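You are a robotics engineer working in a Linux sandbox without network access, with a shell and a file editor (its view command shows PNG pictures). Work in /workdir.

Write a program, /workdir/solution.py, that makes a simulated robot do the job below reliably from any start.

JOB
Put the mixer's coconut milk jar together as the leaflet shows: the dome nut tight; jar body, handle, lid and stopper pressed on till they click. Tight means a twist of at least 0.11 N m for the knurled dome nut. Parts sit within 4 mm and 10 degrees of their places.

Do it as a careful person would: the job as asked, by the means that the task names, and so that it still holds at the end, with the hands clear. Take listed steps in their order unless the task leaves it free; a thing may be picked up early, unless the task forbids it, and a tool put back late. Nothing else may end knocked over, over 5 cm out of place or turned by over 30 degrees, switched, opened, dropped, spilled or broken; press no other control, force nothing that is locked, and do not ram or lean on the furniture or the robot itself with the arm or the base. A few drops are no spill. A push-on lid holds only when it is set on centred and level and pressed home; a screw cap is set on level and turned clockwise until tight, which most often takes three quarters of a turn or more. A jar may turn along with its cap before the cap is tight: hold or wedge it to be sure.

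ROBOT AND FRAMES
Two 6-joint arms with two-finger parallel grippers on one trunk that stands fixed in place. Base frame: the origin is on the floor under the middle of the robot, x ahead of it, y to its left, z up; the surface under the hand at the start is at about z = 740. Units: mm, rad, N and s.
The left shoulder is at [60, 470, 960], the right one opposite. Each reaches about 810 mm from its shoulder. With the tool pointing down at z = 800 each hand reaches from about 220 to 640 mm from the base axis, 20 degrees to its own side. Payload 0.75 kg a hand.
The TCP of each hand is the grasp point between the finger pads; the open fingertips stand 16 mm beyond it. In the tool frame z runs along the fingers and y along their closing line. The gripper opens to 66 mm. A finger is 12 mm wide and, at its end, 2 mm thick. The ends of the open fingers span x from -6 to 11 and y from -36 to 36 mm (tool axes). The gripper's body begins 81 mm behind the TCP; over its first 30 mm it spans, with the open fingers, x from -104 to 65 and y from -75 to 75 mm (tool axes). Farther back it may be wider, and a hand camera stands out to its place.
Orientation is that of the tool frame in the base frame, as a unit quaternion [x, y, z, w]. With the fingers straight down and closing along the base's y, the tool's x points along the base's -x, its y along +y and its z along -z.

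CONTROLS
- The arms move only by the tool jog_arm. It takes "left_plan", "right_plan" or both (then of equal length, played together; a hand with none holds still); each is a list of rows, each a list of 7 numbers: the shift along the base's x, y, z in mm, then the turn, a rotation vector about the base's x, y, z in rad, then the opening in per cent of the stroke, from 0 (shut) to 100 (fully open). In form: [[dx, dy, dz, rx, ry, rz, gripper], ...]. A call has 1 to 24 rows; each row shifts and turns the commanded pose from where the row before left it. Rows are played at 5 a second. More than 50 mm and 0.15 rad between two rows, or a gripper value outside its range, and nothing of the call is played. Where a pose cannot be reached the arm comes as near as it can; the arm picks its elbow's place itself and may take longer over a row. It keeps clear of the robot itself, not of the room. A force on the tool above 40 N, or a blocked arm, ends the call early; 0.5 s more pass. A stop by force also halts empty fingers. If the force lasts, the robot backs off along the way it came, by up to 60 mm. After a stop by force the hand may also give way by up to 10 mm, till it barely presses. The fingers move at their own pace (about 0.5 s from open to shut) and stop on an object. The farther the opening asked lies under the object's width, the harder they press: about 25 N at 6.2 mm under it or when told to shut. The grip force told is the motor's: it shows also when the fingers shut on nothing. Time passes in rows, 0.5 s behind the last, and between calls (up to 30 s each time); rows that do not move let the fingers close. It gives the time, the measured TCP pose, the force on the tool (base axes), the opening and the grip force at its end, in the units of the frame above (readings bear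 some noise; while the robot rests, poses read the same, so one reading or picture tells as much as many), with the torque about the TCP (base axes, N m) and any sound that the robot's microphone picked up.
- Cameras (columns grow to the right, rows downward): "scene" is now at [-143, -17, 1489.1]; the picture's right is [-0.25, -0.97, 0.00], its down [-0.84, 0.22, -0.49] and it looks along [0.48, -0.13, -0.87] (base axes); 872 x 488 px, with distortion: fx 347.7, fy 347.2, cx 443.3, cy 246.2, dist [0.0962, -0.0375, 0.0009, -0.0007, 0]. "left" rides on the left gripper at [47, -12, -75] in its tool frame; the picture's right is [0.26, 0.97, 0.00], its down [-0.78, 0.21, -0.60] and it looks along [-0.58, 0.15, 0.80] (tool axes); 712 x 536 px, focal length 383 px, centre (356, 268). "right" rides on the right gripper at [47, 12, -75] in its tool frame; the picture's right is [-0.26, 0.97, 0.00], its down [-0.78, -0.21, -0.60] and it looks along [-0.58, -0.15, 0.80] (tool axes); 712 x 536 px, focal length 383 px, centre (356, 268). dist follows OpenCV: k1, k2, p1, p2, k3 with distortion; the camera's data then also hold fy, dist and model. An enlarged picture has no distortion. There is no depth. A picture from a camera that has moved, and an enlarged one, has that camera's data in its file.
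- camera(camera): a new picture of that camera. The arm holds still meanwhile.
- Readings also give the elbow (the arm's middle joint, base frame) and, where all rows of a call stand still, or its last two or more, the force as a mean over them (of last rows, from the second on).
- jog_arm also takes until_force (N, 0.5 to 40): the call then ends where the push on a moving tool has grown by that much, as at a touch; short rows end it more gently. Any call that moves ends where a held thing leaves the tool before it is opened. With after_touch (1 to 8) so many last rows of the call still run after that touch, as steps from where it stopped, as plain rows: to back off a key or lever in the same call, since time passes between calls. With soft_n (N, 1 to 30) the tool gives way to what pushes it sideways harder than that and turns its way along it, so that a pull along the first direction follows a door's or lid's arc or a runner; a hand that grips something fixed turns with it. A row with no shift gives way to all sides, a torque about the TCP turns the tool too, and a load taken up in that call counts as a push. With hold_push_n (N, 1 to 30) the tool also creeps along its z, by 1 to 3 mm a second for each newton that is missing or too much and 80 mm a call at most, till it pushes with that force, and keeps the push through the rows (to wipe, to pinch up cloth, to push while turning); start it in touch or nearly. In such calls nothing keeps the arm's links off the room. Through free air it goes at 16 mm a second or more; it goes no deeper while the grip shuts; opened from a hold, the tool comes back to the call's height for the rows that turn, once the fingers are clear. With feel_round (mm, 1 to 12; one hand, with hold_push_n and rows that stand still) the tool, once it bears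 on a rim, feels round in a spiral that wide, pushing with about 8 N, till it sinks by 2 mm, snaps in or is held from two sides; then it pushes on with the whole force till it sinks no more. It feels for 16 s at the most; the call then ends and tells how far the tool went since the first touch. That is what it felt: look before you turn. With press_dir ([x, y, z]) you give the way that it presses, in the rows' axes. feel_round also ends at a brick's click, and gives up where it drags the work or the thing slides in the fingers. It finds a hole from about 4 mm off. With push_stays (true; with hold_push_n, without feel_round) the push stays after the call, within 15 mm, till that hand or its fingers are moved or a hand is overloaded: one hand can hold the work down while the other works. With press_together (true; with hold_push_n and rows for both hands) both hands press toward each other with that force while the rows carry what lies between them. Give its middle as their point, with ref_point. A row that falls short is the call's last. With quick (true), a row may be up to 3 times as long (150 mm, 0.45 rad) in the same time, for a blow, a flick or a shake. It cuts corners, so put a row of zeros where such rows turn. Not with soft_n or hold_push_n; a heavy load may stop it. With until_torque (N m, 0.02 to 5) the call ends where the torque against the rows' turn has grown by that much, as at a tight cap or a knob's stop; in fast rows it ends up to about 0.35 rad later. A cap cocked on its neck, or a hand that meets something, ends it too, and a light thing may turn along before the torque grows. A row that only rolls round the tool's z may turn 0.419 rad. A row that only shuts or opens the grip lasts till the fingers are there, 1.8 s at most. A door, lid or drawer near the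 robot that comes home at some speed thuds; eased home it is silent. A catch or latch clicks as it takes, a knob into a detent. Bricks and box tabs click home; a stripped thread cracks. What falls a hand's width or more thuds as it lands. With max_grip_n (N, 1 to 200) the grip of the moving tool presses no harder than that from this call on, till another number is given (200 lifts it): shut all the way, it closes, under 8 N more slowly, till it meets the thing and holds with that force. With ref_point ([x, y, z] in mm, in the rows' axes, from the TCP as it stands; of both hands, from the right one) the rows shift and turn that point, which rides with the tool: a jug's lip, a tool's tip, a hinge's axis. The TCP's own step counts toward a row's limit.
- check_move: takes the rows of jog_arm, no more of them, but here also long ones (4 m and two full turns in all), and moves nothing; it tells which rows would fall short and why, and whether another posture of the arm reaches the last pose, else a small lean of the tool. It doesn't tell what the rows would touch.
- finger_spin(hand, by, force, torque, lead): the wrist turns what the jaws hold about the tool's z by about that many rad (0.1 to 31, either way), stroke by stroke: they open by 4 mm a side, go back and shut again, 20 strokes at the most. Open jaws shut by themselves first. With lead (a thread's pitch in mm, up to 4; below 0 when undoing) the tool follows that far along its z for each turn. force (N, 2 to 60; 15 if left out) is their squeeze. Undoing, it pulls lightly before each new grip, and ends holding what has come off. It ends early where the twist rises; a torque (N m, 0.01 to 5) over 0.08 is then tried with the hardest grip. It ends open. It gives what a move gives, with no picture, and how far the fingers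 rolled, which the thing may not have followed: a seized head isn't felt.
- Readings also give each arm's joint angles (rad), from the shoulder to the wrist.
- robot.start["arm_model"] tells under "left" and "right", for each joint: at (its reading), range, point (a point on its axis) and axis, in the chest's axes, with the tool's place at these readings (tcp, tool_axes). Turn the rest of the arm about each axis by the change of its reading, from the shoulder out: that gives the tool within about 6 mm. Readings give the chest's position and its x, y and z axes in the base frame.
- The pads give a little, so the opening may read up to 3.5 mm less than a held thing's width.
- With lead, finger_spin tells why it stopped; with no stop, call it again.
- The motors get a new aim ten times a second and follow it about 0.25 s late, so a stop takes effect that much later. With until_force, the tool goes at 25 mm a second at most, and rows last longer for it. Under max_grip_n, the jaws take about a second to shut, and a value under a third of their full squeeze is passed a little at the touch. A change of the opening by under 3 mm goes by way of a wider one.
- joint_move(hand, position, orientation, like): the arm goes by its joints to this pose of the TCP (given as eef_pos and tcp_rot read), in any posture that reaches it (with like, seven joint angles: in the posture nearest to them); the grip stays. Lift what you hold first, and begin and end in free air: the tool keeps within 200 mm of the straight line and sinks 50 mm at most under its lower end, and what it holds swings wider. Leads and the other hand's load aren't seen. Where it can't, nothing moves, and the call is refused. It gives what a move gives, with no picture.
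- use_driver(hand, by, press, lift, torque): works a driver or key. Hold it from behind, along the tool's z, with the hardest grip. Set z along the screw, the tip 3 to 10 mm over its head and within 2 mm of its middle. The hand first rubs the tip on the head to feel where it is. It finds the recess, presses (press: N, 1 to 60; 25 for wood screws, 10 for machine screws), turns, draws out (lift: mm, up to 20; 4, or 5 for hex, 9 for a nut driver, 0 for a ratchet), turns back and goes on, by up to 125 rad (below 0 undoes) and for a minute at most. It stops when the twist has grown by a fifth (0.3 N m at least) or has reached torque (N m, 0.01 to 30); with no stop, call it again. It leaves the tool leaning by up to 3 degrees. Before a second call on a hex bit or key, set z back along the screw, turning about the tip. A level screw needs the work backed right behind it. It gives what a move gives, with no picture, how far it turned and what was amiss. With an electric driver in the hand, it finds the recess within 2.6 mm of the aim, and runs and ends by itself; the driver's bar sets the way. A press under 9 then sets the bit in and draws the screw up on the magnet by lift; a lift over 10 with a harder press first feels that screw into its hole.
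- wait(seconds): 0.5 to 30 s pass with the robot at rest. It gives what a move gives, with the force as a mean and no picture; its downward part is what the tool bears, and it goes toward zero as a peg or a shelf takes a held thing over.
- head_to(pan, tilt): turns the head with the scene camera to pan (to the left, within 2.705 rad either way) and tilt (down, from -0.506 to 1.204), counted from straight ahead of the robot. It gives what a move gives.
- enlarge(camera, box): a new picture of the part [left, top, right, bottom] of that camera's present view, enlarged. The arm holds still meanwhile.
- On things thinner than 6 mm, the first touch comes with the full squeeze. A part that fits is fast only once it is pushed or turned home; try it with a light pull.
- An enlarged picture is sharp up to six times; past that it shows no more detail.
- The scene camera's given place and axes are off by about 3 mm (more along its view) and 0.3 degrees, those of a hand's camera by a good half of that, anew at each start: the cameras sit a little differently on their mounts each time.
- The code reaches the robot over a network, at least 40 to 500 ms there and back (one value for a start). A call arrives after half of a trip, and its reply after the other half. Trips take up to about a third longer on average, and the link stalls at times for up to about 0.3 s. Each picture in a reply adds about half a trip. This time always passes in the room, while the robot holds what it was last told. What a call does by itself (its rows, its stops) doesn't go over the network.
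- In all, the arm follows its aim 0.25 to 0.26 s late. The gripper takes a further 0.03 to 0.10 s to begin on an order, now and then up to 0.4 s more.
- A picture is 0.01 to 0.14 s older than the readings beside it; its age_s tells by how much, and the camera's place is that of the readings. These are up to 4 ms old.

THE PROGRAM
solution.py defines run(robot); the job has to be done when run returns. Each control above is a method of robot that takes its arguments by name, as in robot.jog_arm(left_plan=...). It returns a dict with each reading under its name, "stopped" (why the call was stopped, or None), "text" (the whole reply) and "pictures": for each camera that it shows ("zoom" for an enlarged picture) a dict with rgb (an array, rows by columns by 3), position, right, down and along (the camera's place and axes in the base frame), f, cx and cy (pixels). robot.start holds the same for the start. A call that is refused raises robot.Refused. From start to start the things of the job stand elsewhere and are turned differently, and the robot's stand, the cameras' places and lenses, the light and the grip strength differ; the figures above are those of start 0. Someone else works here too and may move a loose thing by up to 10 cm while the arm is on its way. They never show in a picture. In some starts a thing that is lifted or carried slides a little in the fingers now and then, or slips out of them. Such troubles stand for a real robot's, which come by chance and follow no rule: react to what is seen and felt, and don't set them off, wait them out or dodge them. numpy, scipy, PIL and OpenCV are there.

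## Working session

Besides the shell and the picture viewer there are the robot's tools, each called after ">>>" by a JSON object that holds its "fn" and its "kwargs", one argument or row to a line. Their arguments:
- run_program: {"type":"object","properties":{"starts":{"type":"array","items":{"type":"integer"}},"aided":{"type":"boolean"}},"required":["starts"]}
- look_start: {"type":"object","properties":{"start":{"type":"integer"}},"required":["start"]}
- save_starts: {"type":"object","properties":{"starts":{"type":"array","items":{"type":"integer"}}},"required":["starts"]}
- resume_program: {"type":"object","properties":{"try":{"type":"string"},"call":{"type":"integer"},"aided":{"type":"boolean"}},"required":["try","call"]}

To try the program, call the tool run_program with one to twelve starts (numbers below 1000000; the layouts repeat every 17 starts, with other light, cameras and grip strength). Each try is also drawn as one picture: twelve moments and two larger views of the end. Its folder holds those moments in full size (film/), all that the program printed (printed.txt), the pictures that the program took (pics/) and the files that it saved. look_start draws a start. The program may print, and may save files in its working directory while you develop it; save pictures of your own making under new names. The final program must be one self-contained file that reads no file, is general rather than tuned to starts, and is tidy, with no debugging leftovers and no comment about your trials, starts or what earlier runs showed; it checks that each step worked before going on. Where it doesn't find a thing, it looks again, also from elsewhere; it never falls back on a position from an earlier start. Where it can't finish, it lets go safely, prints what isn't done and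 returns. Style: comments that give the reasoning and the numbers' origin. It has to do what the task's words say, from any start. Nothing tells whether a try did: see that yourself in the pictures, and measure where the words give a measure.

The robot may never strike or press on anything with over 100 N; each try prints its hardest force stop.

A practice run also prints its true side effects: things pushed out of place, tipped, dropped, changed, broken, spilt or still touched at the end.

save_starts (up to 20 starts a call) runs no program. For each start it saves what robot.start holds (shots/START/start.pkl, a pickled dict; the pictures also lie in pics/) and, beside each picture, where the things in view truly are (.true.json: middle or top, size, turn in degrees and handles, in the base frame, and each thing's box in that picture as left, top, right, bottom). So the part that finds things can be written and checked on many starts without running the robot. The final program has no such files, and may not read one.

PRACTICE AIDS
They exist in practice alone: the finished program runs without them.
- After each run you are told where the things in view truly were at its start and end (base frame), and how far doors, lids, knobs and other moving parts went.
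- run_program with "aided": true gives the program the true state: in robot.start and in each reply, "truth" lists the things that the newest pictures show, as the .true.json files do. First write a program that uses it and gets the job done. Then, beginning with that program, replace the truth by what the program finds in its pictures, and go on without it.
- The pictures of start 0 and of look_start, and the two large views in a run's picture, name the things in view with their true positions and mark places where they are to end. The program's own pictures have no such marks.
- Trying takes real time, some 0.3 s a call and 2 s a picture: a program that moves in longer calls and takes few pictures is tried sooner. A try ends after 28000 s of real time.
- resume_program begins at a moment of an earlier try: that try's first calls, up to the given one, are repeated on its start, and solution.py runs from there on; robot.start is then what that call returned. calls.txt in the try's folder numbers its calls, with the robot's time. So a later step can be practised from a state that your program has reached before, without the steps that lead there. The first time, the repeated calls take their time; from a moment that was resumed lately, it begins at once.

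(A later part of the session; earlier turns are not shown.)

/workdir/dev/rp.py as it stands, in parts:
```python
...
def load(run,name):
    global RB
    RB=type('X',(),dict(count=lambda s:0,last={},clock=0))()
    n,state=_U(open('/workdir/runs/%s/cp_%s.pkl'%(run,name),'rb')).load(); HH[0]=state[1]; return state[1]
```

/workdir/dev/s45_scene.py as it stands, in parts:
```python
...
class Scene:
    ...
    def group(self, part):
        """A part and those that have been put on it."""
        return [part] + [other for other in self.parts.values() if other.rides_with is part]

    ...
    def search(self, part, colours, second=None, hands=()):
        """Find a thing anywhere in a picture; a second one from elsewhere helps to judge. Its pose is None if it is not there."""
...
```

```bash
cd /workdir/dev; cat s80_job.py harness.py x2.py efull.py
```

```text
# ---------------------------------------------------------------------------
# The job, in the leaflet's order.
# ---------------------------------------------------------------------------
class Step:
    """One part to be fitted: its point tip goes to the point at on the part it sits on.

    catches are the heights over that seat where it may catch on something, each
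    with the play it has there; it is let go at the height stop. It fits in so
    many ways round (0: in any). touch is where the fingertips press it home or
    turn it, and how far apart they stand to begin with.
    """

    def __init__(self, name, on, at, catches, ways=0, stop=-1.5, touch=None, tip=(0, 0, 0)):
        self.name, self.on, self.catches, self.ways, self.stop, self.touch = name, on, catches, ways, stop, touch
        self.at, self.tip = np.array(at, float), np.array(tip, float)


def on_spindle(name, height, ways=0):
    """The spindle's stud ends 78 mm over the foot's base and its square shank at 66.3 mm; a square hole takes it 3 mm lower."""
    return Step(name, "foot", (0, 0, height), [(78 - height, 1.4), ((63.3 if ways else 66.3) - height, 1.0)], ways)


STEPS = (
    on_spindle("bush", 33.5), on_spindle("four-armed beater", 42.6, 4), on_spindle("spacer", 50.8), on_spindle("two-armed beater", 59, 4),
    # The nut's thread takes 6 mm over its seat.
    Step("nut", "foot", (0, 0, 67), [(11, 1.0)], stop=3.5, touch=((0, 0, 6), 39)),
    # No finger fits between the gasket and the foot's wall, 16 mm high: it is let go just inside the wall and sinks home.
    Step("gasket", "foot", (0, 0, 30), [(17.5, 1.2)], stop=13),
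    Step("sleeve", "foot", (0, 0, 30.8), [(34, 3.0), (7.2, 1.4)]),
    Step("body", "foot", (0, 0, 38), [(91, 3.0), (8, 1.4)], ways=4, stop=0.5),
    Step("handle", "body", (70.4, 0, 67.8), [(17.9, 0.6)], ways=1, stop=2, touch=((7, 0, 86), 0), tip=(6, 0, 54.5)),
    Step("lid", "body", (0, 0, 96.3), [(8.7, 1.4)], stop=1, touch=((0, 0, 30), 31)),
    Step("stopper", "lid", (0, 0, 19.6), [(10.4, 1.0)], stop=1, touch=((0, 0, 32), 0)),
)
NUT, BODY, HANDLE, STOPPER, CLICKING = STEPS[4], STEPS[7], STEPS[8], STEPS[10], STEPS[7:]
# A part is in its seat within so many mm, and near enough to be pressed or turned home within so many.
SEATED, NEARLY = 3.5, 7.0
# The job asks for 0.11 N m; the rest covers the reading's noise.
TIGHT = 0.14
# Where to aim next, in units of the play, when a part catches.
PECKS = ((0, 0), (0, 0), (1, 0), (-1, 0), (0, 1), (0, -1), (1.4, 1.4), (-1.4, -1.4), (1.4, -1.4), (-1.4, 1.4))


class Job(Handler):
    def __init__(self, robot):
        super().__init__(robot)
        self.foot, self.site, self.done = self.scene["foot"], np.zeros(3), []
        # For each step that has got so far, the seat that its part was brought to, in the foot's frame.
        self.brought = {}
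        # How many catches had been heard when the present step began.
        self.heard_before = 0
        # How many strokes the nut has been given.
        self.strokes = 0

    def seat(self, step, yaw=None):
        """A part's pose when fitted, turned by yaw from the part it sits on; by default as near as may be to its present turn."""
        base = self.scene[step.on].world()
        if yaw is None:
            yaw = yaw_of(self.scene[step.name].world()) - yaw_of(base)
            yaw -= wrap(yaw, 2 * np.pi / step.ways) if step.ways else 0
        R = rot(EZ * (yaw_of(base) + yaw))
        return pose(apply(base, step.at) - R @ step.tip, R)

    def goals(self, step):
        """The poses in which a hand may let go of a part."""
        ways = step.ways or 24
        return [shifted(self.seat(step, 2 * np.pi * k / ways), EZ * (step.stop + 1.5)) for k in range(ways)]

    def offset(self, step):
        """Where a part's tip is, from its seat."""
        return apply(self.scene[step.name].world(), step.tip) - apply(self.scene[step.on].world(), step.at)

    def site_foot(self):
        """The nut needs an upright hand over the foot, and the other hand has to reach it, too. Move it if it stands ill."""
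        scene, foot = self.scene, self.foot
        if foot.pose is None:
            self.inspect(foot)
        group, here = scene.group(foot), foot.world()
        if norm(here[:3, 3] - self.site) < 20 and not self.holding():
            return
        sites, spare = free_sites(scene, 66, 60, group)
        sites = np.vstack([sites, here[:3, 3]])
        spare = np.r_[spare, np.linalg.norm(Room(scene, group).points[:, :2] - here[:2, 3], axis=1).min() - 66]
        right, left = (np.linalg.norm((sites - shoulder(side))[:, :2], axis=1) for side in (1, -1))
        # An upright hand works well up to 540 mm from its shoulder, and a leaning one up to 680 mm.
        costs = left + 2 * np.maximum(left - 680, 0) + 5 * np.maximum(right - 540, 0) + 2 * np.maximum(25 - spare, 0)
        # Handle and stopper are taken when the jar stands tall: its radius and half a hand's width come to 140 mm.
        for name, room, weight in (("leaflet", 150, 5), ("handle", 140, 2), ("stopper", 120, 1)):
            if scene[name].pose is not None:
                costs += weight * np.maximum(room - cKDTree(scene[name].cloud()[:, :2]).query(sites[:, :2])[0], 0)
        costs[-1] += 1000 * (self.holding() or here[2, 2] < np.cos(2 * DEG) or here[0, 3] < scene.edge + 66) - 45
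        if costs.argmin() < len(sites) - 1:
            site = sites[costs.argmin()]
            self.set_down(self.fetch(foot, lambda: [pose(site, R) for R in turns(EZ, np.arange(24) * 15 * DEG)], fitting=False))
        self.inspect(foot)
        self.site = foot.pose[:3, 3]

    def body_turn_costs(self):
        """The body may sit four ways round: what each would cost when the handle is to go on."""
        body, handle = self.scene["body"], self.scene["handle"]
        saved, costs = (body.pose, body.rides_with), []
        for seat in self.goals(BODY):
            body.pose, body.rides_with = seat, None
            # Behind the body's wall the socket is hidden from the head.
            costs.append(12 * max(seat[:2, 0] @ unit((seat[:3, 3] - HEAD)[:2]) - 0.3, 0))
            try:
                costs[-1] += Planner(self.scene, self.arms, handle).plan(self.goals(HANDLE))[1]
            except Setback:
                costs[-1] += 60
        body.pose, body.rides_with = saved
        return np.array(costs) - min(costs)

    def watch(self, arm, step):
        """Look at the held part and where it is to go; tells its height over its seat."""
        shares = self.check_hold(arm)
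        if step in (BODY, HANDLE) and self.scene.find_turn(self.scene["body"], self.pictures[::2], self.hands()):
            shares = self.check_hold(arm)
        self.expect(shares, self.scene[step.on])
        return self.offset(step)[2]

    def insert(self, arm, step):
        """Lower the held part past each place where it may catch. If it does, lift it and aim again."""
        part = self.scene[step.name]

        def tool_at(height, aside=(0, 0)):
            # A beater that catches may also be turned amiss.
            turn = 8 * DEG * (aside[0] + aside[1]) * ("beater" in step.name)
            return self.tool_for(arm, moved(self.seat(step), np.array([*aside, height, 0, 0, turn])))

        height = self.watch(arm, step)
        for catch, play in step.catches:
            for number, peck in enumerate(PECKS):
                if number or height > catch + 9:
                    arm.line(tool_at(catch + 6), pace=12)
                    height = self.watch(arm, step)
                for _ in range(2):
                    tip, goal = apply(inv(arm.tool) @ part.world(), step.tip), tool_at(height, play * np.array(peck))
                    if norm((apply(goal, tip) - apply(arm.tool, tip))[:2]) < 0.5 * play:
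                        break
                    self.aim(arm, goal, tip, 0.4 * play)
                    height = self.watch(arm, step)
                arm.line(tool_at(max(catch - 7, step.stop), play * np.array(peck)), pace=3, free=False)
                height = self.watch(arm, step)
                if height < catch - 2.5:
                    break
            else:
                raise Setback("the %s catches on its way down" % step.name)
        if height > step.stop + 1.5:
            arm.line(tool_at(step.stop), pace=5, free=False)

    def press_home(self, arm, heard):
        """Bear down harder and harder till more than so many catches have been heard to take, or to give. They take at 4 to 15 N."""
        # The body's rim and the handle lie outside the base they stand on, and a push straight
        # down would tip them. It leans towards the jar's axis by 1 in 5; at 1 in 4 the jar slides.
        inward = (self.foot.world()[:3, 3] - apply(arm.tool, PAD)) * [1, 1, 0]
        way, force = inward / max(5 * norm(inward), 250) - EZ, 0
        while force < 24 and len(self.link.catches) == heard:
            force += 4
            arm.press(way, force - 4, force)
        arm.press(way, force, 1)

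    def hover(self, step):
        """Bring a hand's fingertips level over the spot where they work on a part; gives the arm, and its pose for each height over that."""
        part, (spot, opening) = self.scene[step.name], step.touch
        arm, q = upright_over(self.scene, self.arms, apply(part.world(), spot) + EZ * 25, opening)
        arm.opening, R = opening, forward(arm.side, q)[:3, :3]

        def above(height):
            return pose(apply(part.world(), spot) + EZ * height - R @ PAD, R)

        self.travel(arm, raised(arm.side, q, 30))
        self.expect(self.look(arm, close=part, head=True), part)
        arm.line(above(18 if step is NUT else 12))
        return arm, above

    def push_home(self, step):
        """Press a part home with the fingertips alone, since a grip can pry it loose again; gives the arm that did it."""
        arm, above = self.hover(step)
        self.expect(self.look(arm), self.scene[step.name])
        self.aim(arm, above(12), PAD, 1.0)
        heard = len(self.link.catches)
        arm.line(above(0), pace=4, free=False)
        self.press_home(arm, heard)
        self.back_off(arm)
        return arm

    def tighten(self, arm):
        """Run the nut down, nearly a turn with each grip, till the twist has risen."""
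        foot, (spot, opening), idle = self.foot, NUT.touch, []
        pad = np.array([0.5, 0, PAD[2]])
        for _ in range(12):
            if arm.hold is None:
                # With open fingers the twist that is read is the wrist's own friction.
                idle.append(arm.roll(-2.9 * arm.side, -2.7 * arm.side))
                self.expect(self.look(arm, seek=foot), foot)
                R = turn_between(arm.tool[:3, 2], -EZ) @ arm.tool[:3, :3]
                self.aim(arm, pose(apply(foot.world(), NUT.at + spot) - R @ pad, R), pad, 1.0)
                arm.grip(0)
            else:
                self.attach(NUT, 5)
                arm.hold, self.scene["nut"].spread = None, spread((0.3, 0.3, 1), 0.5)
            # The first 4 strokes cannot reach the seat. After them, bearing down keeps the foot from turning along too soon.
            self.strokes += 1
            before = apply(arm.tool, pad)
            twist = arm.roll(2.8 * arm.side, force=3 if self.strokes <= 4 else np.clip(2 * self.strokes - 4, 10, 18))
            foot.pose = shifted(foot.pose, (apply(arm.tool, pad) - before) * [1, 1, 0])
            arm.follow([arm.q], free=False)
            arm.grip(opening)
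            if self.strokes > 4 and idle and twist - np.median(idle) > TIGHT:
                self.back_off(arm)
                # Once the nut is tight, the foot turns along.
                self.look(arm, close=foot, seek=foot, head=True)
                self.scene.find_turn(foot, self.pictures, self.hands())
                return
            # Fingers that have slid down the nut would sweep the beater round on their way back.
            sunk = apply(foot.world(), NUT.at + spot)[2] - apply(arm.tool, pad)[2]
            if sunk > 2:
                arm.line(shifted(arm.tool, EZ * (sunk + 3)), pace=5, free=False)
        raise Setback("the nut does not come tight")

    def attach(self, step, height=0.0):
        """Take a part to be so high over the seat that it was brought to."""
        part = self.scene[step.name]
        part.pose, part.rides_with, part.spread = shifted(self.brought[step], EZ * height), self.foot, spread(0.7, 1)

    def misfit(self, arm, step):
        """Look for a part in its seat, and where it may have caught over it. Tells how many mm it is off; inf if it is not on the jar."""
        part = self.scene[step.name]
        before = None if part.pose is None else part.world()
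        self.attach(step)
        part.spread = spread((1.5, 1.5, 4), 4)
        share = self.look(arm, close=part, head=True).get(part, (0, 0))[0]
        if share < part.least_share + 0.2:
            starts = [shifted(self.brought[step], EZ * height) @ pose(R=rot(EZ * turn * DEG))
                      for height in [5] + [catch for catch, _ in step.catches] for turn in ((0, -20, 20) if step.ways == 4 else (0,))]
            if self.reconsider(part, starts, self.pictures[::2]):
                share = self.look(arm, close=part, head=True).get(part, (0, 0))[0]
        if share < 0.7 * part.least_share:
            part.pose, part.rides_with = before, None
            return np.inf
        part.spread = spread(0.7, 1)
        # The tilt is counted so that 7 degrees weigh as much as 3.5 mm.
        return max(norm(self.offset(step)), 0.5 * angle_between(part.world()[:3, 2], EZ) / DEG)

    def clicked(self, step):
        catches = self.link.catches
        return step in CLICKING and (sum(catches) > 0 if step is BODY else 1 in catches[self.heard_before:])

    def put_on(self, step, seen):
        """Fetch a part and lower it into its seat; gives the arm that did it."""
        part = self.scene[step.name]
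        if seen:
            part.ride_with(None)
        costs = self.body_turn_costs() if step is BODY else 0.0
        arm = self.fetch(part, lambda: self.goals(step), costs, seen=seen).arm
        self.brought[step] = inv(self.foot.world()) @ self.seat(step)
        self.insert(arm, step)
        self.brought[step] = inv(self.foot.world()) @ self.seat(step)
        if step is BODY and not self.clicked(step):
            self.press_home(arm, len(self.link.catches))
        if step is NUT:
            self.strokes = 0
        else:
            self.let_go(arm)
        return arm

    def fit_part(self, step):
        # An earlier try may have left the part on the jar.
        left_on, misfit = step in self.brought and not self.holding(), np.inf
        if left_on or self.foot.pose is None:
            arm = self.inspect(self.foot)
            misfit = self.misfit(arm, step) if left_on else np.inf
        # What has clicked must stay, and so must the nut on its thread: to take it again would lift the whole jar.
        if self.clicked(step) and left_on:
            self.attach(step)
        elif misfit > (NEARLY if step.touch else SEATED) or step is BODY:
            arm = self.put_on(step, np.isfinite(misfit))
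        elif step is NUT:
            arm, _ = self.hover(step)
        if step is NUT:
            self.tighten(arm)
        elif step.touch:
            if not self.clicked(step) and self.misfit(arm, step) > NEARLY:
                raise Setback("the %s is not in its seat" % step.name)
            self.attach(step, 0 if self.clicked(step) else 2)
            # A catch lower down that has come loose is pressed home again along with this one.
            for _ in range(3):
                if sum(self.link.catches) <= CLICKING.index(step):
                    arm = self.push_home(step)
        if self.misfit(arm, step) > SEATED:
            if not self.clicked(step):
                raise Setback("the %s is not in its seat" % step.name)
            self.attach(step)
        if step in CLICKING and not self.clicked(step):
            raise Setback("the %s does not click home" % step.name)

    def attempt(self, action, *arguments):
        """Carry out an action; after a setback, see anew what lies where and try again, up to five times."""
        for number in range(6):
            try:
                if number:
                    self.recover()
                return action(*arguments)
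            except (Setback, np.linalg.LinAlgError) as setback:
                print(setback)
        raise Setback("too many setbacks")

    def work(self):
        self.attempt(self.survey)
        for step in STEPS:
            # Till the gasket is in, the foot can be taken by its wall.
            if len(self.done) <= 5:
                self.attempt(self.site_foot)
            self.heard_before = len(self.link.catches)
            self.attempt(self.fit_part, step)
            self.done.append(step)
        # A push on the stopper reaches every catch but the handle's.
        for step in (STOPPER, HANDLE):
            if sum(self.link.catches) < len(CLICKING):
                self.attempt(self.push_home, step)

    def withdraw(self):
        """Set down whatever a hand still holds, and take both hands away."""
        for arm in self.arms:
            if arm.hold is not None:
                part = arm.hold.part
                goals = np.concatenate(Planner(self.scene, self.arms, part).rests())
                self.set_down(self.fetch(part, lambda: goals, fitting=False))
        for arm in self.arms:
            self.park(arm)


def run(robot):
    job = Job(robot)
    for stage in (job.work, lambda: job.attempt(job.withdraw)):
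        try:
            stage()
        except Setback as setback:
            print("Giving up:", setback)
    missing = [step.name for step in STEPS if step not in job.done]
    if missing:
        print("Not done: these parts are not fitted:", ", ".join(missing))
    elif sum(job.link.catches) < len(CLICKING):
        print("Not done: a catch has come loose and does not take again.")
    else:
        print("The jar is put together.")

# ======================= development harness =======================
import pickle, time, os, traceback, sys, json, glob
np.set_printoptions(precision=2,suppress=True,linewidth=200)
exec(open('/workdir/dev/dbg.py').read())
class Log:
    def __init__(s,robot,base=0):
        s.r=robot; s.start=robot.start; s.Refused=robot.Refused; s.log=[('start',{},s.strip(robot.start))]; s.base=base; s.last=robot.start; s.clock=0
    def strip(s,d):
        d=dict(d); d['pictures']={c:{k:v for k,v in p.items() if k!='rgb'} for c,p in d.get('pictures',{}).items()}; return d
    def __getattr__(s,n):
        def f(**k):
            r=getattr(s.r,n)(**k); s.log.append((n,k,s.strip(r))); s.last=r; s.clock=r.get('clock',s.clock)
            return r
        return f
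    def count(s): return s.base+len(s.log)-1
    def save(s): pickle.dump(s.log,open('log.pkl','wb'))
def ori(yaw=0,lean=0,side=0):
    return rot(EZ*yaw*DEG)@rot(-EY*lean*DEG)@rot(EX*side*DEG)@np.diag([-1.,1,-1])
class _P(pickle.Pickler):
    def persistent_id(s,o):
        if isinstance(o,Log): return 'robot'
        if isinstance(o,Picture): return 'none'
        if isinstance(o,type) and globals().get(o.__name__) is o: return 'class:'+o.__name__
        if isinstance(o,Step): return 'step:%d'%STEPS.index(o)
        if isinstance(o,(Lathe,Hull)): return _solid_ids.get(id(o))
class _U(pickle.Unpickler):
    def persistent_load(s,i):
        if i=='robot': return RB
        if i=='none': return None
        if i.startswith('step:'): return STEPS[int(i[5:])]
        if i.startswith('class:'): return globals()[i[6:]]
        _,n,k=i.split(':'); return (SHAPES[n] if n in SHAPES else FINGERS[int(n)])[int(k)]
_solid_ids={id(o):'solid:%s:%d'%(n,k) for D in (SHAPES,FINGERS) for n,l in D.items() for k,o in enumerate(l)}
def checkpoint(name,state):
    _P(open("cp_%s.pkl"%name,"wb")).dump((RB.count(),state)); lg('[cp %s call %d]'%(name,RB.count()))
def restore(run_,name):
    n,state=_U(open('/workdir/runs/%s/cp_%s.pkl'%(run_,name),'rb')).load(); RB.base=n
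    for a in state[0].arms: a.take_readings(RB.start)
    if not hasattr(state[0],'catches'): state[0].catches=[1]*getattr(state[0],'snaps',0)
    return state
job_run=run
def run(robot):
    global RB
    RB=Log(robot)
    try: main(RB)
    except Exception as e: lg(traceback.format_exc()); print('EXC',repr(e)[:200])
    finally: RB.save()
# ---- logging hooks
NSHOT=[0]; LOGF=open('log.txt','w')
def lg(*a): print(*a,file=LOGF,flush=True)
def tr(*names):
    t=RB.last.get('truth'); t=t['things'] if isinstance(t,dict) else t
    return ' TRUE '+' | '.join('%s %s y%s t%s'%(x['name'][-6:],[int(v) for v in x['centre']],x['yaw'],x['tilt']) for x in t if any(n in x['name'] for n in names) and 'board' not in x['name'] and 'leaflet' not in x['name']) if t else ''
def shot(pics,H,things=None):
    NSHOT[0]+=1; allt=H.scene.known()+H.hands(); show=H.scene.known()+[f for a in H.arms for f in a.fingers]
    ims=[draw(p,show,allt,spacing=7) for p in pics]; cv2.imwrite('look%03d.jpg'%NSHOT[0],np.hstack([cv2.resize(i,None,fx=480/len(i),fy=480/len(i))[:479] for i in ims]),[1,80])
def hook(cls,name):
    def deco(f):
        orig=getattr(cls,name); setattr(cls,name,lambda *a,**k:f(orig,*a,**k))
    return deco
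D=lambda s:'%.1fmm %.1fd'%(norm(s[:3]),norm(s[3:])/DEG)
def where(p): return 'NONE' if p.pose is None else '%s y%.0f t%.0f'%(p.centre().round(),yaw_of(p.world())/DEG,angle_between(p.world()[:3,2],EZ)/DEG)
CUR=[None]
@hook(Handler,'look')
def _(o,H,arm,close=None,seek=None,**k):
    before=arm.tool; rel={p:p.pose for p in H.scene.known()}
    sh=o(H,arm,close,seek,**k); shot(H.pictures,H); st=CUR[0]
    W=[p for p in sh if p in (close,seek) or (st and p.name in (st.name,st.on)) or (not st and p.name=='foot')]
    off=H.offset(st).round(1) if st and H.scene[st.name].pose is not None and norm(H.offset(st)[:2])<30 else None
    lg('  L%d #%d'%(NSHOT[0],RB.count()),arm.name[0],D(step_between(before,arm.tool)),'|',' | '.join('%s %.2f/%d %s'%(p.name[:6],*sh[p],D(step_between(rel[p],p.pose))) for p in W),'' if off is None else 'off %s rot %s'%(off,(step_between(H.seat(st),H.scene[st.name].world())[3:]/DEG).round(1)),tr(st.name,st.on) if off is not None else '')
    return sh
@hook(Handler,'survey')
def _(o,H):
    m=H.link.mosaic; P=[]
    def mm(*a): P.append(m(*a)); return P[-1]
    H.link.mosaic=mm; o(H); del H.link.mosaic; NSHOT[0]+=1; cv2.imwrite('look%03d.jpg'%NSHOT[0],draw(P[0],H.scene.known(),H.scene.known()))
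    lg('SURVEY L%d #%d'%(NSHOT[0],RB.count()),'; '.join('%s %s'%(n[:6],where(p)) for n,p in H.scene.parts.items() if p.rides_with is None))
@hook(Scene,'search')
def _(o,sc,part,colours,second=None,hands=()):
    b=where(part); t=time.time(); r=o(sc,part,colours,second,hands)
    if hands:
        shot([colours.picture]+[second]*(second is not None),HH[0])
        lg(' INSPECT L%d #%d %.0fs'%(NSHOT[0],RB.count(),time.time()-t),part.name,b,'->',where(part),['%.2f t%.0f'%(s,angle_between(T[:3,2],EZ)/DEG) for _,s,T in sorted(r,key=lambda r:-r[0])[:4]],tr(part.name))
    return r
@hook(Planner,'plan')
def _(o,P,*a,**k):
    t=time.time(); m,c=o(P,*a,**k); L=lambda T,i: round(angle_between((T@P.grips.poses[i])[:3,2],-EZ)/DEG)
    lg(' PLAN %s %.1fs cost %.1f'%(P.part.name,time.time()-t,c),' '.join('(%s %d %d>%d %s%s)'%(x.arm.name[0],x.index,L(x.start,x.index),L(x.goal,x.index),x.goal[:2,3].round(),' AIR' if x.in_air else '' if x.final else x.goal[2,:3].round(1)) for x in m)); return m,c
@hook(Handler,'take')
def _(o,H,m):
    o(H,m); lg(' TOOK w%.1f'%m.arm.width,'q',m.arm.q,'inhand',(step_between(inv(m.grip),inv(m.arm.tool)@m.part.world())*[1,1,1,57.3,57.3,57.3]).round(1),where(m.part),tr(m.part.name))
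@hook(Link,'call')
def _(o,L,control,**k):
    r=o(L,control,**k)
    for l in r['text'].split('\n'):
        if 'heard' in l: lg('  #%d'%RB.count(),l[:100],[a.force for a in L.arms if a.hold])
    if r['stopped']: lg('  #%d STOP'%RB.count(),r['stopped'])
    return r
@hook(Arm,'press')
def _(o,a,w,s,f): o(a,w,s,f); lg('  press',f,a.force,a.tool[:3,3].round(1),'w %.1f'%a.width,tr(CUR[0].name,CUR[0].on))
@hook(Arm,'roll')
def _(o,a,*to,**k): t=o(a,*to,**k); lg('  roll',k,'twist %.3f'%t,'z %.1f w %.1f'%(a.tool[2,3],a.width),a.force); return t
@hook(Job,'misfit')
def _(o,H,a,s): m=o(H,a,s); lg(' MISFIT %.1f'%m); return m
@hook(Job,'insert')
def _(o,H,arm,step): lg(' INSERT q',arm.q); checkpoint('in_'+step.name[:4],(H.link,H)); o(H,arm,step)
@hook(Job,'fit_part')
def _(o,H,step):
    CUR[0]=step; lg('=====',step.name,'#%d'%RB.count(),'t%.0f'%RB.clock)
    if step.name not in SEEN_CP: SEEN_CP.add(step.name); checkpoint(step.name[:4],(H.link,H))
    try: o(H,step)
    except Setback as e: lg('SETBACK #%d'%RB.count(),e,'@',[f.name for f in traceback.extract_tb(e.__traceback__) if f.name not in('_','<lambda>')]); raise
    lg(' DONE',tr(step.name,step.on)); print(step.name[:4],end=' ')
SEEN_CP=set(); HH=[None]
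def steps_from(H,name,only=None):
    HH[0]=H; k=[s.name[:4] for s in STEPS].index(name[:4])
    for step in STEPS[k:][:only]: H.attempt(H.fit_part,step)
    H.withdraw()
@hook(Job,'work')
def _(o,H):
    HH[0]=H
    try: o(H)
    finally:
        import resource; lg('END t%.0f calls %d cpu %.0f mem %d catches %s'%(RB.clock,RB.count(),time.process_time(),resource.getrusage(0).ru_maxrss/1024,H.link.catches))
@hook(Job,'site_foot')
def _(o,H):
    try: o(H)
    except Setback as e: lg('SETBACK #%d'%RB.count(),e,'@',[f.name for f in traceback.extract_tb(e.__traceback__) if f.name not in('_','<lambda>')]); raise
NSET=[0]; MAXSET=[5]
@hook(Handler,'recover')
def _(o,H):
    NSET[0]+=1
    if NSET[0]>MAXSET[0]: raise RuntimeError('dev abort')
    lg('RECOVER #%d'%RB.count()); o(H)
@hook(Scene,'find_turn')
def _(o,sc,part,*a):
    b=part.world(); r=o(sc,part,*a)
    if r: lg('  TURN',part.name,'%.0f'%(wrap(yaw_of(part.world())-yaw_of(b))/DEG))
    return r
def main(rb): job_run(rb)
```

```bash
cd /workdir/dev; mkdir -p old/c10; cp s[0-9][0-9]_*.py old/c10/; cat sub.py rp.py dbg.py; grep -l "left the tool" ../runs/*/log.txt; grep -h -c "TOOK" ../runs/04[2-8]*/log.txt | tr '\n' ' '
```

```text
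def sub(f,a,b):
    s=open(f).read(); assert s.count(a)==1,(f,a,s.count(a)); open(f,'w').write(s.replace(a,b))
# offline replay: exec this, then H=resume('042_start19','nut'); H.fit_part(...) etc. Output goes to /tmp/rp
import glob,os,sys,shutil
RP=os.environ.get('RP','/tmp/rp'); shutil.rmtree(RP,ignore_errors=True); os.makedirs(RP); os.chdir(RP)
exec(''.join(open(f).read() for f in sorted(glob.glob('/workdir/dev/s[0-9][0-9]_*.py'))+['/workdir/dev/harness.py','/workdir/dev/x2.py']))
class Ended(Exception): pass
class Replay:
    class Refused(Exception): pass
    def __init__(s,run):
        d='/workdir/runs/%s/'%run; s.L=pickle.load(open(d+'log.pkl','rb')); P=[p for p in sorted(glob.glob(d+'pics/*.png'),key=lambda p:int(os.path.basename(p).split('_')[0])) if '/000_' not in p]
        I=[i for i,(n,k,r) in enumerate(s.L) if i and r['pictures']]; s.pic=dict(zip(I[::-1],P[::-1])); s.i=0; s.d=d
        s.start=s.L[0][2]
        for c,p in s.start['pictures'].items():
            if os.path.exists(d+'pics/000_%s.png'%c): p['rgb']=cv2.imread(d+'pics/000_%s.png'%c)[:,:,::-1].copy()
    def __getattr__(s,n):
        def f(**k):
            # moves may differ in number; pictures must come in order
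            j=s.i+1
            if n in('camera','enlarge'):
                while j<len(s.L) and s.L[j][0] not in('camera','enlarge'):
                    j+=1
                    for a in HH[0].arms: a.take_readings(s.L[j-1][2])
                if j>=len(s.L) or s.L[j][0]!=n or s.L[j][1]['camera']!=k['camera']: raise Ended('%d: %s %s'%(j,n,k))
            elif j>=len(s.L): raise Ended('end')
            elif s.L[j][0]!=n: return dict(s.L[s.i][2],heard=None)
            s.i=j; r=dict(s.L[j][2])
            if j in s.pic: r['pictures']={c:dict(p,rgb=cv2.imread(s.pic[j])[:,:,::-1].copy()) for c,p in r['pictures'].items()}
            return r
        return f
def resume(run,name,base=0):
    global RB
    R=Replay(run); RB=Log(R); RB.count=lambda: R.i+base
    n,state=_U(open(R.d+'cp_%s.pkl'%name,'rb')).load(); R.i=n-base; RB.last=R.L[R.i][2]; H=HH[0]=state[1]
    for p in H.scene.parts.values():
        fresh=Part(p.name)
        for k,v in vars(fresh).items():
            if k not in('pose','rides_with','spread'): setattr(p,k,v)
    for o,f in ((H.scene,Scene()),):
        for k,v in vars(f).items(): vars(o).setdefault(k,v)
    return H
def checkpoint(*a): pass
def show(): LOGF.flush(); print(''.join(l[:230].rstrip()+'\n' for l in open(RP+'/log.txt')))
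def load(run,name):
    global RB
    RB=type('X',(),dict(count=lambda s:0,last={},clock=0))()
    n,state=_U(open('/workdir/runs/%s/cp_%s.pkl'%(run,name),'rb')).load(); HH[0]=state[1]; return state[1]
import json,glob,pickle,os
def load_pic(path,camera=None):
    d=json.load(open(path[:-4]+'.json')); d['rgb']=cv2.imread(path)[:,:,::-1].copy()
    if camera is None: camera=Thing('cam',[],camera_pose(d))
    return Picture(d,camera)
def draw(pic,things,scene,scale=1,crop=None,spacing=5):
    e=Edges(pic,things,scene,spacing); im=pic.rgb[:,:,::-1].copy()
    px=pic.project(e.in_camera()) if len(e.local) else np.zeros((0,2))
    if crop is not None:
        x0,y0,x1,y1=[int(v) for v in crop]; x0=max(x0,0);y0=max(y0,0); im=im[y0:y1,x0:x1]; px=px-[x0,y0]
    im=cv2.resize(im,None,fx=scale,fy=scale,interpolation=cv2.INTER_CUBIC)
    for p,c,a in zip(px,e.crease,e.any_step):
        q=((p+0.5)*scale-0.5)*16
        cv2.circle(im,(int(q[0]),int(q[1])),14,(0,255,255) if c else ((255,0,255) if a else (0,0,255)),-1,cv2.LINE_AA,4)
    return im
def tile(ims,cols,path,scale=1):
    ims=[cv2.resize(i,None,fx=scale,fy=scale,interpolation=cv2.INTER_AREA) for i in ims]
    h=max(i.shape[0] for i in ims);w=max(i.shape[1] for i in ims);rows=(len(ims)+cols-1)//cols
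    M=np.zeros((h*rows,w*cols,3),np.uint8)
    for k,i in enumerate(ims): M[k//cols*h:k//cols*h+i.shape[0],k%cols*w:k%cols*w+i.shape[1]]=i
    cv2.imwrite(path,M)
np.set_printoptions(precision=2,suppress=True,linewidth=200)
def plot(panels,cols,path,w=800,h=170):
    "panels: list of lists of 1-d series"
    ims=[]; col=[(0,0,0),(0,0,255),(255,0,0),(0,150,0)]
    for S in panels:
        im=np.full((h,w,3),255,np.uint8); lo=min(np.min(s) for s in S); hi=max(np.max(s) for s in S)+1e-9
        st=10**np.floor(np.log10((hi-lo)/1.5))
        for g in np.arange(np.ceil(lo/st)*st,hi,st):
            y=int(h-6-(g-lo)/(hi-lo)*(h-12)); cv2.line(im,(0,y),(w,y),(210,210,210)); cv2.putText(im,'%g'%g,(0,y),0,.3,(90,90,90))
        for s,c in zip(S,col):
            P=np.c_[np.linspace(25,w-5,len(s)),h-6-(np.array(s)-lo)/(hi-lo)*(h-12)].astype(np.int32)
            cv2.polylines(im,[P],False,c,1,cv2.LINE_AA)
            for p in P: cv2.circle(im,tuple(map(int,p)),2,c,-1)
        cv2.rectangle(im,(0,0),(w-1,h-1),(0,0,0)); ims.append(im)
    tile(ims,cols,path)
../runs/048_start46/log.txt
7 8 10 3 5 7 0 7 7 3 5 11 8 15 15 8 8 12 9 
```

```bash
cd /workdir/dev; grep -n "=====\|SETBACK\|RECOVER\|SURVEY\|cp " ../runs/048_start46/log.txt | cut -c1-200; grep -h -B4 -A2 "left the tool" ../runs/0[34]*/log.txt | cut -c1-220
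```

```text
2:SURVEY L1 #12 foot [ 474. -112.  779.] y86 t0; bush [ 349. -329.  763.] y-92 t0; four-a [ 345. -460.  763.] y-92 t0; spacer [ 414. -331.  763.] y-92 t0; two-ar [ 425. -462.  763.] y-92 t0; nut [ 342
14:===== bush #47 t81
15:[cp bush call 47]
23:[cp in_bush call 62]
33:===== four-armed beater #94 t136
34:[cp four call 94]
42:[cp in_four call 106]
51:===== spacer #130 t175
52:[cp spac call 130]
60:[cp in_spac call 146]
72:===== two-armed beater #185 t231
73:[cp two- call 185]
81:[cp in_two- call 200]
91:===== nut #227 t275
92:[cp nut call 227]
102:[cp in_nut call 245]
136:===== gasket #337 t496
137:[cp gask call 337]
147:[cp in_gask call 357]
155:===== sleeve #376 t552
156:[cp slee call 376]
163:SETBACK #391 the left arm cannot reach that far @ ['fit_part', 'put_on', 'fetch', 'take', 'aim', 'line', 'joints_for']
164:RECOVER #391
165:SURVEY L93 #401 foot [320. -91. 779.] y129 t0; sleeve [606. 257. 795.] y162 t15; body [550.  83. 805.] y5 t1; handle [302. 169. 765.] y13 t86; lid [457. 341. 760.] y-17 t8; stoppe [606. -66. 756.]
166:===== sleeve #401 t595
176:[cp in_slee call 425]
211:SETBACK #569 the sleeve catches on its way down @ ['fit_part', 'put_on', 'insert']
212:RECOVER #569
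213:SURVEY L134 #577 foot [324. -94. 779.] y128 t0; body [554.  78. 803.] y5 t0; handle [307. 167. 765.] y13 t86; lid [460. 336. 761.] y-11 t8; stoppe [608. -70. 756.] y0 t0; small  [ 448. -409.  753.
214:===== sleeve #577 t893
217:[cp in_slee call 578]
228:===== body #614 t971
229:[cp body call 614]
245:SETBACK #637 the left arm was stopped: stopped in row 8 (left hand): the held thing left the tool; the commanded pose is now the measured one @ ['fit_part', 'put_on', 'fetch', 'travel', 'follow', 
246:RECOVER #637
247:SURVEY L150 #644 foot [324. -91. 779.] y129 t0; body NONE; handle [307. 169. 764.] y13 t88; lid [460. 338. 762.] y-8 t9; stoppe [608. -67. 756.] y0 t0; small  [ 449. -406.  753.] y-92 t0; large  [
248:===== body #644 t1014
257:SETBACK #653 the body is not where it was @ ['fit_part', 'put_on', 'fetch', 'inspect']
258:RECOVER #653
259:SURVEY L155 #660 foot [324. -92. 779.] y128 t0; body NONE; handle [307. 169. 763.] y13 t89; lid [459. 338. 762.] y-8 t9; stoppe [608. -67. 756.] y0 t0; small  [ 449. -407.  753.] y-92 t0; large  [
260:===== body #660 t1054
269:SETBACK #669 the body is not where it was @ ['fit_part', 'put_on', 'fetch', 'inspect']
270:RECOVER #669
271:SURVEY L160 #676 foot [324. -92. 779.] y129 t0; body NONE; handle [307. 169. 763.] y13 t89; lid [459. 338. 762.] y-6 t9; stoppe [608. -68. 756.] y0 t0; small  [ 449. -407.  753.] y-92 t0; large  [
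272:===== body #676 t1093
283:SETBACK #688 the body is not where it was @ ['fit_part', 'put_on', 'fetch', 'inspect']
  L147 #627 l 0.1mm 0.0d | body 0.78/31 0.2mm 0.9d  
  L148 #632 l 1.1mm 0.4d | body 0.33/293 2.4mm 1.2d  
  L149 #635 l 1.2mm 0.3d | body 0.74/295 1.4mm 2.7d  
 TOOK w7.3 q [0.55 0.83 0.89 0.27 1.38 1.12] inhand [ 7.   0.9  6.3  0.6  4.1 -4.5] [552.  80. 821.] y24 t4  TRUE r body [554, 78, 822] y22.0 t4
  #636 STOP stopped in row 8 (left hand): the held thing left the tool; the commanded pose is now the measured one
SETBACK #637 the left arm was stopped: stopped in row 8 (left hand): the held thing left the tool; the commanded pose is now the measured one @ ['fit_part', 'put_on', 'fetch', 'travel', 'follow', 'play']
RECOVER #637
SURVEY L150 #644 foot [324. -91. 779.] y129 t0; body NONE; handle [307. 169. 764.] y13 t88; lid [460. 338. 762.] y-8 t9; stoppe [608. -67. 756.] y0 t0; small  [ 449. -406.  753.] y-92 t0; large  [437. 160. 788.] y-88 t0;
```

```bash
cd /workdir/dev; sed -n '228,246p' ../runs/048_start46/log.txt | cut -c1-220; cat > /tmp/a.py <<'E'
import pickle,numpy as np
L=pickle.load(open('/workdir/runs/048_start46/log.pkl','rb'))
for i in range(624,639):
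    n,k,r=L[i]; t=r.get('truth'); t=t['things'] if isinstance(t,dict) else t
    b=[x for x in (t or []) if 'body' in x['name']]
    print(i,n,len(k.get('left_plan',[])),r.get('clock'),r.get('left_eef_pos'),r.get('left_grip_width'),r.get('left_gripper_force'),r.get('left_contact_force'),[(x['centre'],x['yaw'],x['tilt']) for x in b])
E
python3 /tmp/a.py; grep -h "TOOK.*body" ../runs/04*/log.txt | cut -c1-200
```

```text
===== body #614 t971
[cp body call 614]
 PLAN handle 1.0s cost 16.2 (l 114 9>35 [354.  30.] AIR) (r 17 45>0 [285. -40.])
 PLAN handle 0.8s cost 16.3 (l 114 9>35 [354.  30.] AIR) (r 17 45>0 [ 275. -131.])
 PLAN handle 0.8s cost 16.2 (l 114 9>35 [354.  30.] AIR) (r 17 45>0 [ 365. -141.])
 PLAN handle 0.6s cost 17.0 (l 114 9>35 [354.  30.] AIR) (r 17 45>0 [376. -51.])
  L143 #616 l 1.0mm 0.5d | foot 0.93/21 0.6mm 0.6d | body 0.72/105 6.0mm 3.1d  
  TURN body 15
 INSPECT L144 #619 5s body [554.  79. 798.] y6 t3 -> [555.  84. 803.] y21 t2 ['0.61 t2', '0.22 t176', '0.16 t177', '0.14 t105']  TRUE r body [555, 81, 804] y20.0 t0
 PLAN body 3.2s cost 13.6 (l 160 11>12 [325. -91.])
  L145 #622 l 0.2mm 0.0d | body 0.89/152 2.5mm 2.2d  
  L146 #624 l 0.4mm 0.1d | body 0.79/25 1.2mm 0.8d  
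  L147 #627 l 0.1mm 0.0d | body 0.78/31 0.2mm 0.9d  
  L148 #632 l 1.1mm 0.4d | body 0.33/293 2.4mm 1.2d  
  L149 #635 l 1.2mm 0.3d | body 0.74/295 1.4mm 2.7d  
 TOOK w7.3 q [0.55 0.83 0.89 0.27 1.38 1.12] inhand [ 7.   0.9  6.3  0.6  4.1 -4.5] [552.  80. 821.] y24 t4  TRUE r body [554, 78, 822] y22.0 t4
  #636 STOP stopped in row 8 (left hand): the held thing left the tool; the commanded pose is now the measured one
SETBACK #637 the left arm was stopped: stopped in row 8 (left hand): the held thing left the tool; the commanded pose is now the measured one @ ['fit_part', 'put_on', 'fetch', 'travel', 'follow', 'play']
RECOVER #637
624 camera 0 None None None None None [([555.0, 81.0, 804.0], 20.0, 0)]
625 jog_arm 1 997.2 [516.8, 136.5, 884.0] 21.0 0.2 [-1.5, 0.2, -2.4] [([555.0, 81.0, 804.0], 20.0, 0)]
626 jog_arm 3 998.5 [515.9, 129.1, 856.1] 21.0 0.0 [1.0, -1.3, 2.4] [([555.0, 81.0, 804.0], 20.0, 0)]
627 camera 0 None None None None None [([555.0, 81.0, 804.0], 20.0, 0)]
628 jog_arm 1 1000.3 [516.4, 128.6, 855.6] 4.2 29.2 [5.9, -3.9, 0.0] [([555.0, 81.0, 805.0], 20.0, 0)]
629 jog_arm 2 1001.4 [516.3, 128.6, 880.7] 7.3 0.5 [-0.5, 0.1, -4.5] [([549.0, 88.0, 811.0], 24.0, 10)]
630 camera 0 None None None None None [([553.0, 78.0, 820.0], 22.0, 4)]
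631 enlarge 0 None None None None None [([553.0, 79.0, 820.0], 22.0, 4)]
632 enlarge 0 None None None None None [([554.0, 79.0, 820.0], 22.0, 4)]
633 camera 0 None None None None None [([554.0, 78.0, 821.0], 22.0, 4)]
634 enlarge 0 None None None None None [([554.0, 78.0, 822.0], 22.0, 4)]
635 enlarge 0 None None None None None [([554.0, 78.0, 822.0], 22.0, 4)]
636 jog_arm 15 1010.1 [485.3, 130.2, 1034.3] 0.0 21.0 [9.9, -3.7, 4.5] [([513.0, 134.0, 798.0], 42.0, 83)]
637 joint_move 0 1011.0 [484.2, 128.1, 1034.0] 0.0 21.4 [8.7, -5.6, 4.6] [([513.0, 134.0, 798.0], 42.0, 83)]
638 jog_arm 11 1014.0 [341.1, 457.9, 1062.0] 0.0 21.5 [5.0, -0.8, 2.5] [([513.0, 134.0, 798.0], 42.0, 83)]
 TOOK w3.9 q [ 0.81  0.93  0.7  -0.    1.42 -1.85] inhand [ 0.7 -1.4  4.2  0.4 -0.3  0.7] [496.  14. 823.] y164 t0  TRUE r body [491, 12, 829] y161.0 t1
 TOOK w4.2 q [ 0.79  0.95  0.67  0.01  1.43 -2.02] inhand [-1.7  2.4 -2.4 -0.7  0.1 -0.6] [494.   9. 827.] y174 t1  TRUE r body [489, 11, 827] y164.0 t1
 TOOK w3.9 q [ 0.08  0.68  1.22  0.19  1.3  -0.91] inhand [-0.3  2.  -1.  -1.3  0.3 -2.1] [507. 352. 821.] y-154 t7  TRUE r body [508, 352, 821] y-154.0 t7
 TOOK w3.4 q [0.51 0.55 1.35 0.18 1.16 0.65] inhand [ 1.3  1.7 -0.1 -0.6  0.7  0.4] [487. 121. 837.] y-98 t0  TRUE r body [487, 123, 838] y-92.0 t0
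 TOOK w3.4 q [ 0.76  0.8   0.96  0.03  1.31 -2.11] inhand [ 0.5  0.3 -3.   0.5 -0.6  2.1] [491. -35. 826.] y-80 t1  TRUE r body [491, -33, 826] y-80.0 t1
 TOOK w3.2 q [0.43 0.98 0.55 0.13 1.59 0.04] inhand [ 1.1  0.9  0.5 -0.2  0.5  0.7] [560. 145. 840.] y-27 t0  TRUE r body [563, 151, 840] y-17.0 t0
 TOOK w5.5 q [ 0.77  0.83  1.07 -0.77  0.98 -1.92] inhand [-3.6  1.2 -2.4  2.7 -0.3 -1.8] [570. 172. 828.] y-172 t2  TRUE r body [565, 176, 827] y-167.0 t1
 TOOK w3.8 q [ 0.66  0.88  0.85 -0.04  1.19 -2.16] inhand [ 0.2  3.  -0.2 -1.9  0.1  0.3] [571. -49. 811.] y101 t3  TRUE r body [567, -42, 811] y97.0 t2
 TOOK w4.9 q [-0.08  0.63  1.47  0.47  1.47  0.41] inhand [-3.8  1.8 -1.3  0.4 -1.3 -0.5] [504. 353. 820.] y-153 t8  TRUE r body [505, 355, 821] y-156.0 t8
 TOOK w4.0 q [0.54 0.77 0.98 0.13 1.27 1.  ] inhand [-1.   1.8  1.9 -1.3 -0.  -1.4] [557. 114. 828.] y118 t2  TRUE r body [554, 112, 829] y117.0 t1
 TOOK w3.6 q [ 0.79  0.84  0.87 -0.04  1.49 -2.82] inhand [ 1.4  1.1 -2.5  0.2 -0.2  1.8] [486. 118. 826.] y-93 t1  TRUE r body [487, 119, 826] y-93.0 t1
 TOOK w7.3 q [0.55 0.83 0.89 0.27 1.38 1.12] inhand [ 7.   0.9  6.3  0.6  4.1 -4.5] [552.  80. 821.] y24 t4  TRUE r body [554, 78, 822] y22.0 t4
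```

```bash
cd /workdir/dev; cat > /tmp/a.py <<'E'
import pickle,numpy as np,glob
for f in sorted(glob.glob('/workdir/runs/0[34]*/log.pkl')):
    try: L=pickle.load(open(f,'rb'))
    except Exception as e: continue
    F={'left':[], 'right':[]}; low=[]
    for i,(n,k,r) in enumerate(L):
        if n!='jog_arm': continue
        for a in F:
            p=k.get(a+'_plan')
            if p and p[-1][6]==0 and r[a+'_grip_width']>0.7:
                F[a].append((i,r[a+'_gripper_force'],r[a+'_grip_width']))
    allf=[x[1] for a in F for x in F[a]]
    if not allf: continue
    m=np.median(allf)
    print(f.split('/')[3],len(allf),'med %.0f'%m,[x for a in F for x in F[a] if x[1]<0.6*m][:6])
E
python3 /tmp/a.py; for f in ../runs/04[2-8]*/log.txt; do grep -H "TOOK" $f | python3 -c "
import sys,re
for l in sys.stdin:
    v=[float(x) for x in re.search(r'inhand \[(.*?)\]',l).group(1).split()]
    if max(abs(x) for x in v[:3])>4.5 or max(abs(x) for x in v[3:])>9: print(l[8:20],l.split('TOOK')[1][:6],v,l.split('TRUE')[-1][:14])
"; done
```

```text
030_start25 9 med 33 [(13, 0.1, 16.4)]
032_start31 37 med 20 []
035_start31 5 med 20 []
037_start31 8 med 20 []
038_start31 8 med 20 []
039_start31 71 med 20 []
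040_start31 65 med 20 []
041_start31 61 med 20 []
042_start17 142 med 29 []
042_start18 112 med 30 []
042_start19 233 med 33 []
042_start20 39 med 21 []
042_start24 60 med 33 []
042_start31 122 med 20 []
045_start18 76 med 30 []
045_start22 66 med 33 []
045_start23 32 med 33 []
045_start25 44 med 33 []
045_start28 98 med 33 []
046_start34 200 med 33 []
046_start35 320 med 27 []
046_start36 296 med 33 []
046_start37 236 med 23 []
046_start38 353 med 33 []
046_start39 230 med 33 []
048_start46 169 med 29 [(629, 0.5, 7.3)]
042_start18/  w16.8 [-2.6, -0.3, 1.2, 0.9, -10.3, -0.4]  spacer [405, 
042_start19/  w23.1 [-2.1, -0.6, 1.4, -0.2, -11.8, -0.3]  me nut [410, 
042_start24/  w6.0  [1.9, 1.5, 5.1, -0.9, -0.8, 1.1]  r foot [468, 
042_start31/  w23.3 [4.8, 0.2, 2.3, -0.8, 0.2, 0.0]  me nut [357, 
046_start35/  w23.8 [0.8, -1.9, 5.5, 0.2, 12.0, 0.7]  me nut [583, 
046_start37/  w17.5 [-0.8, -0.2, -0.8, 0.4, -11.1, 0.0]  spacer [473, 
048_start46/  w7.3  [7.0, 0.9, 6.3, 0.6, 4.1, -4.5]  r body [554, 
```

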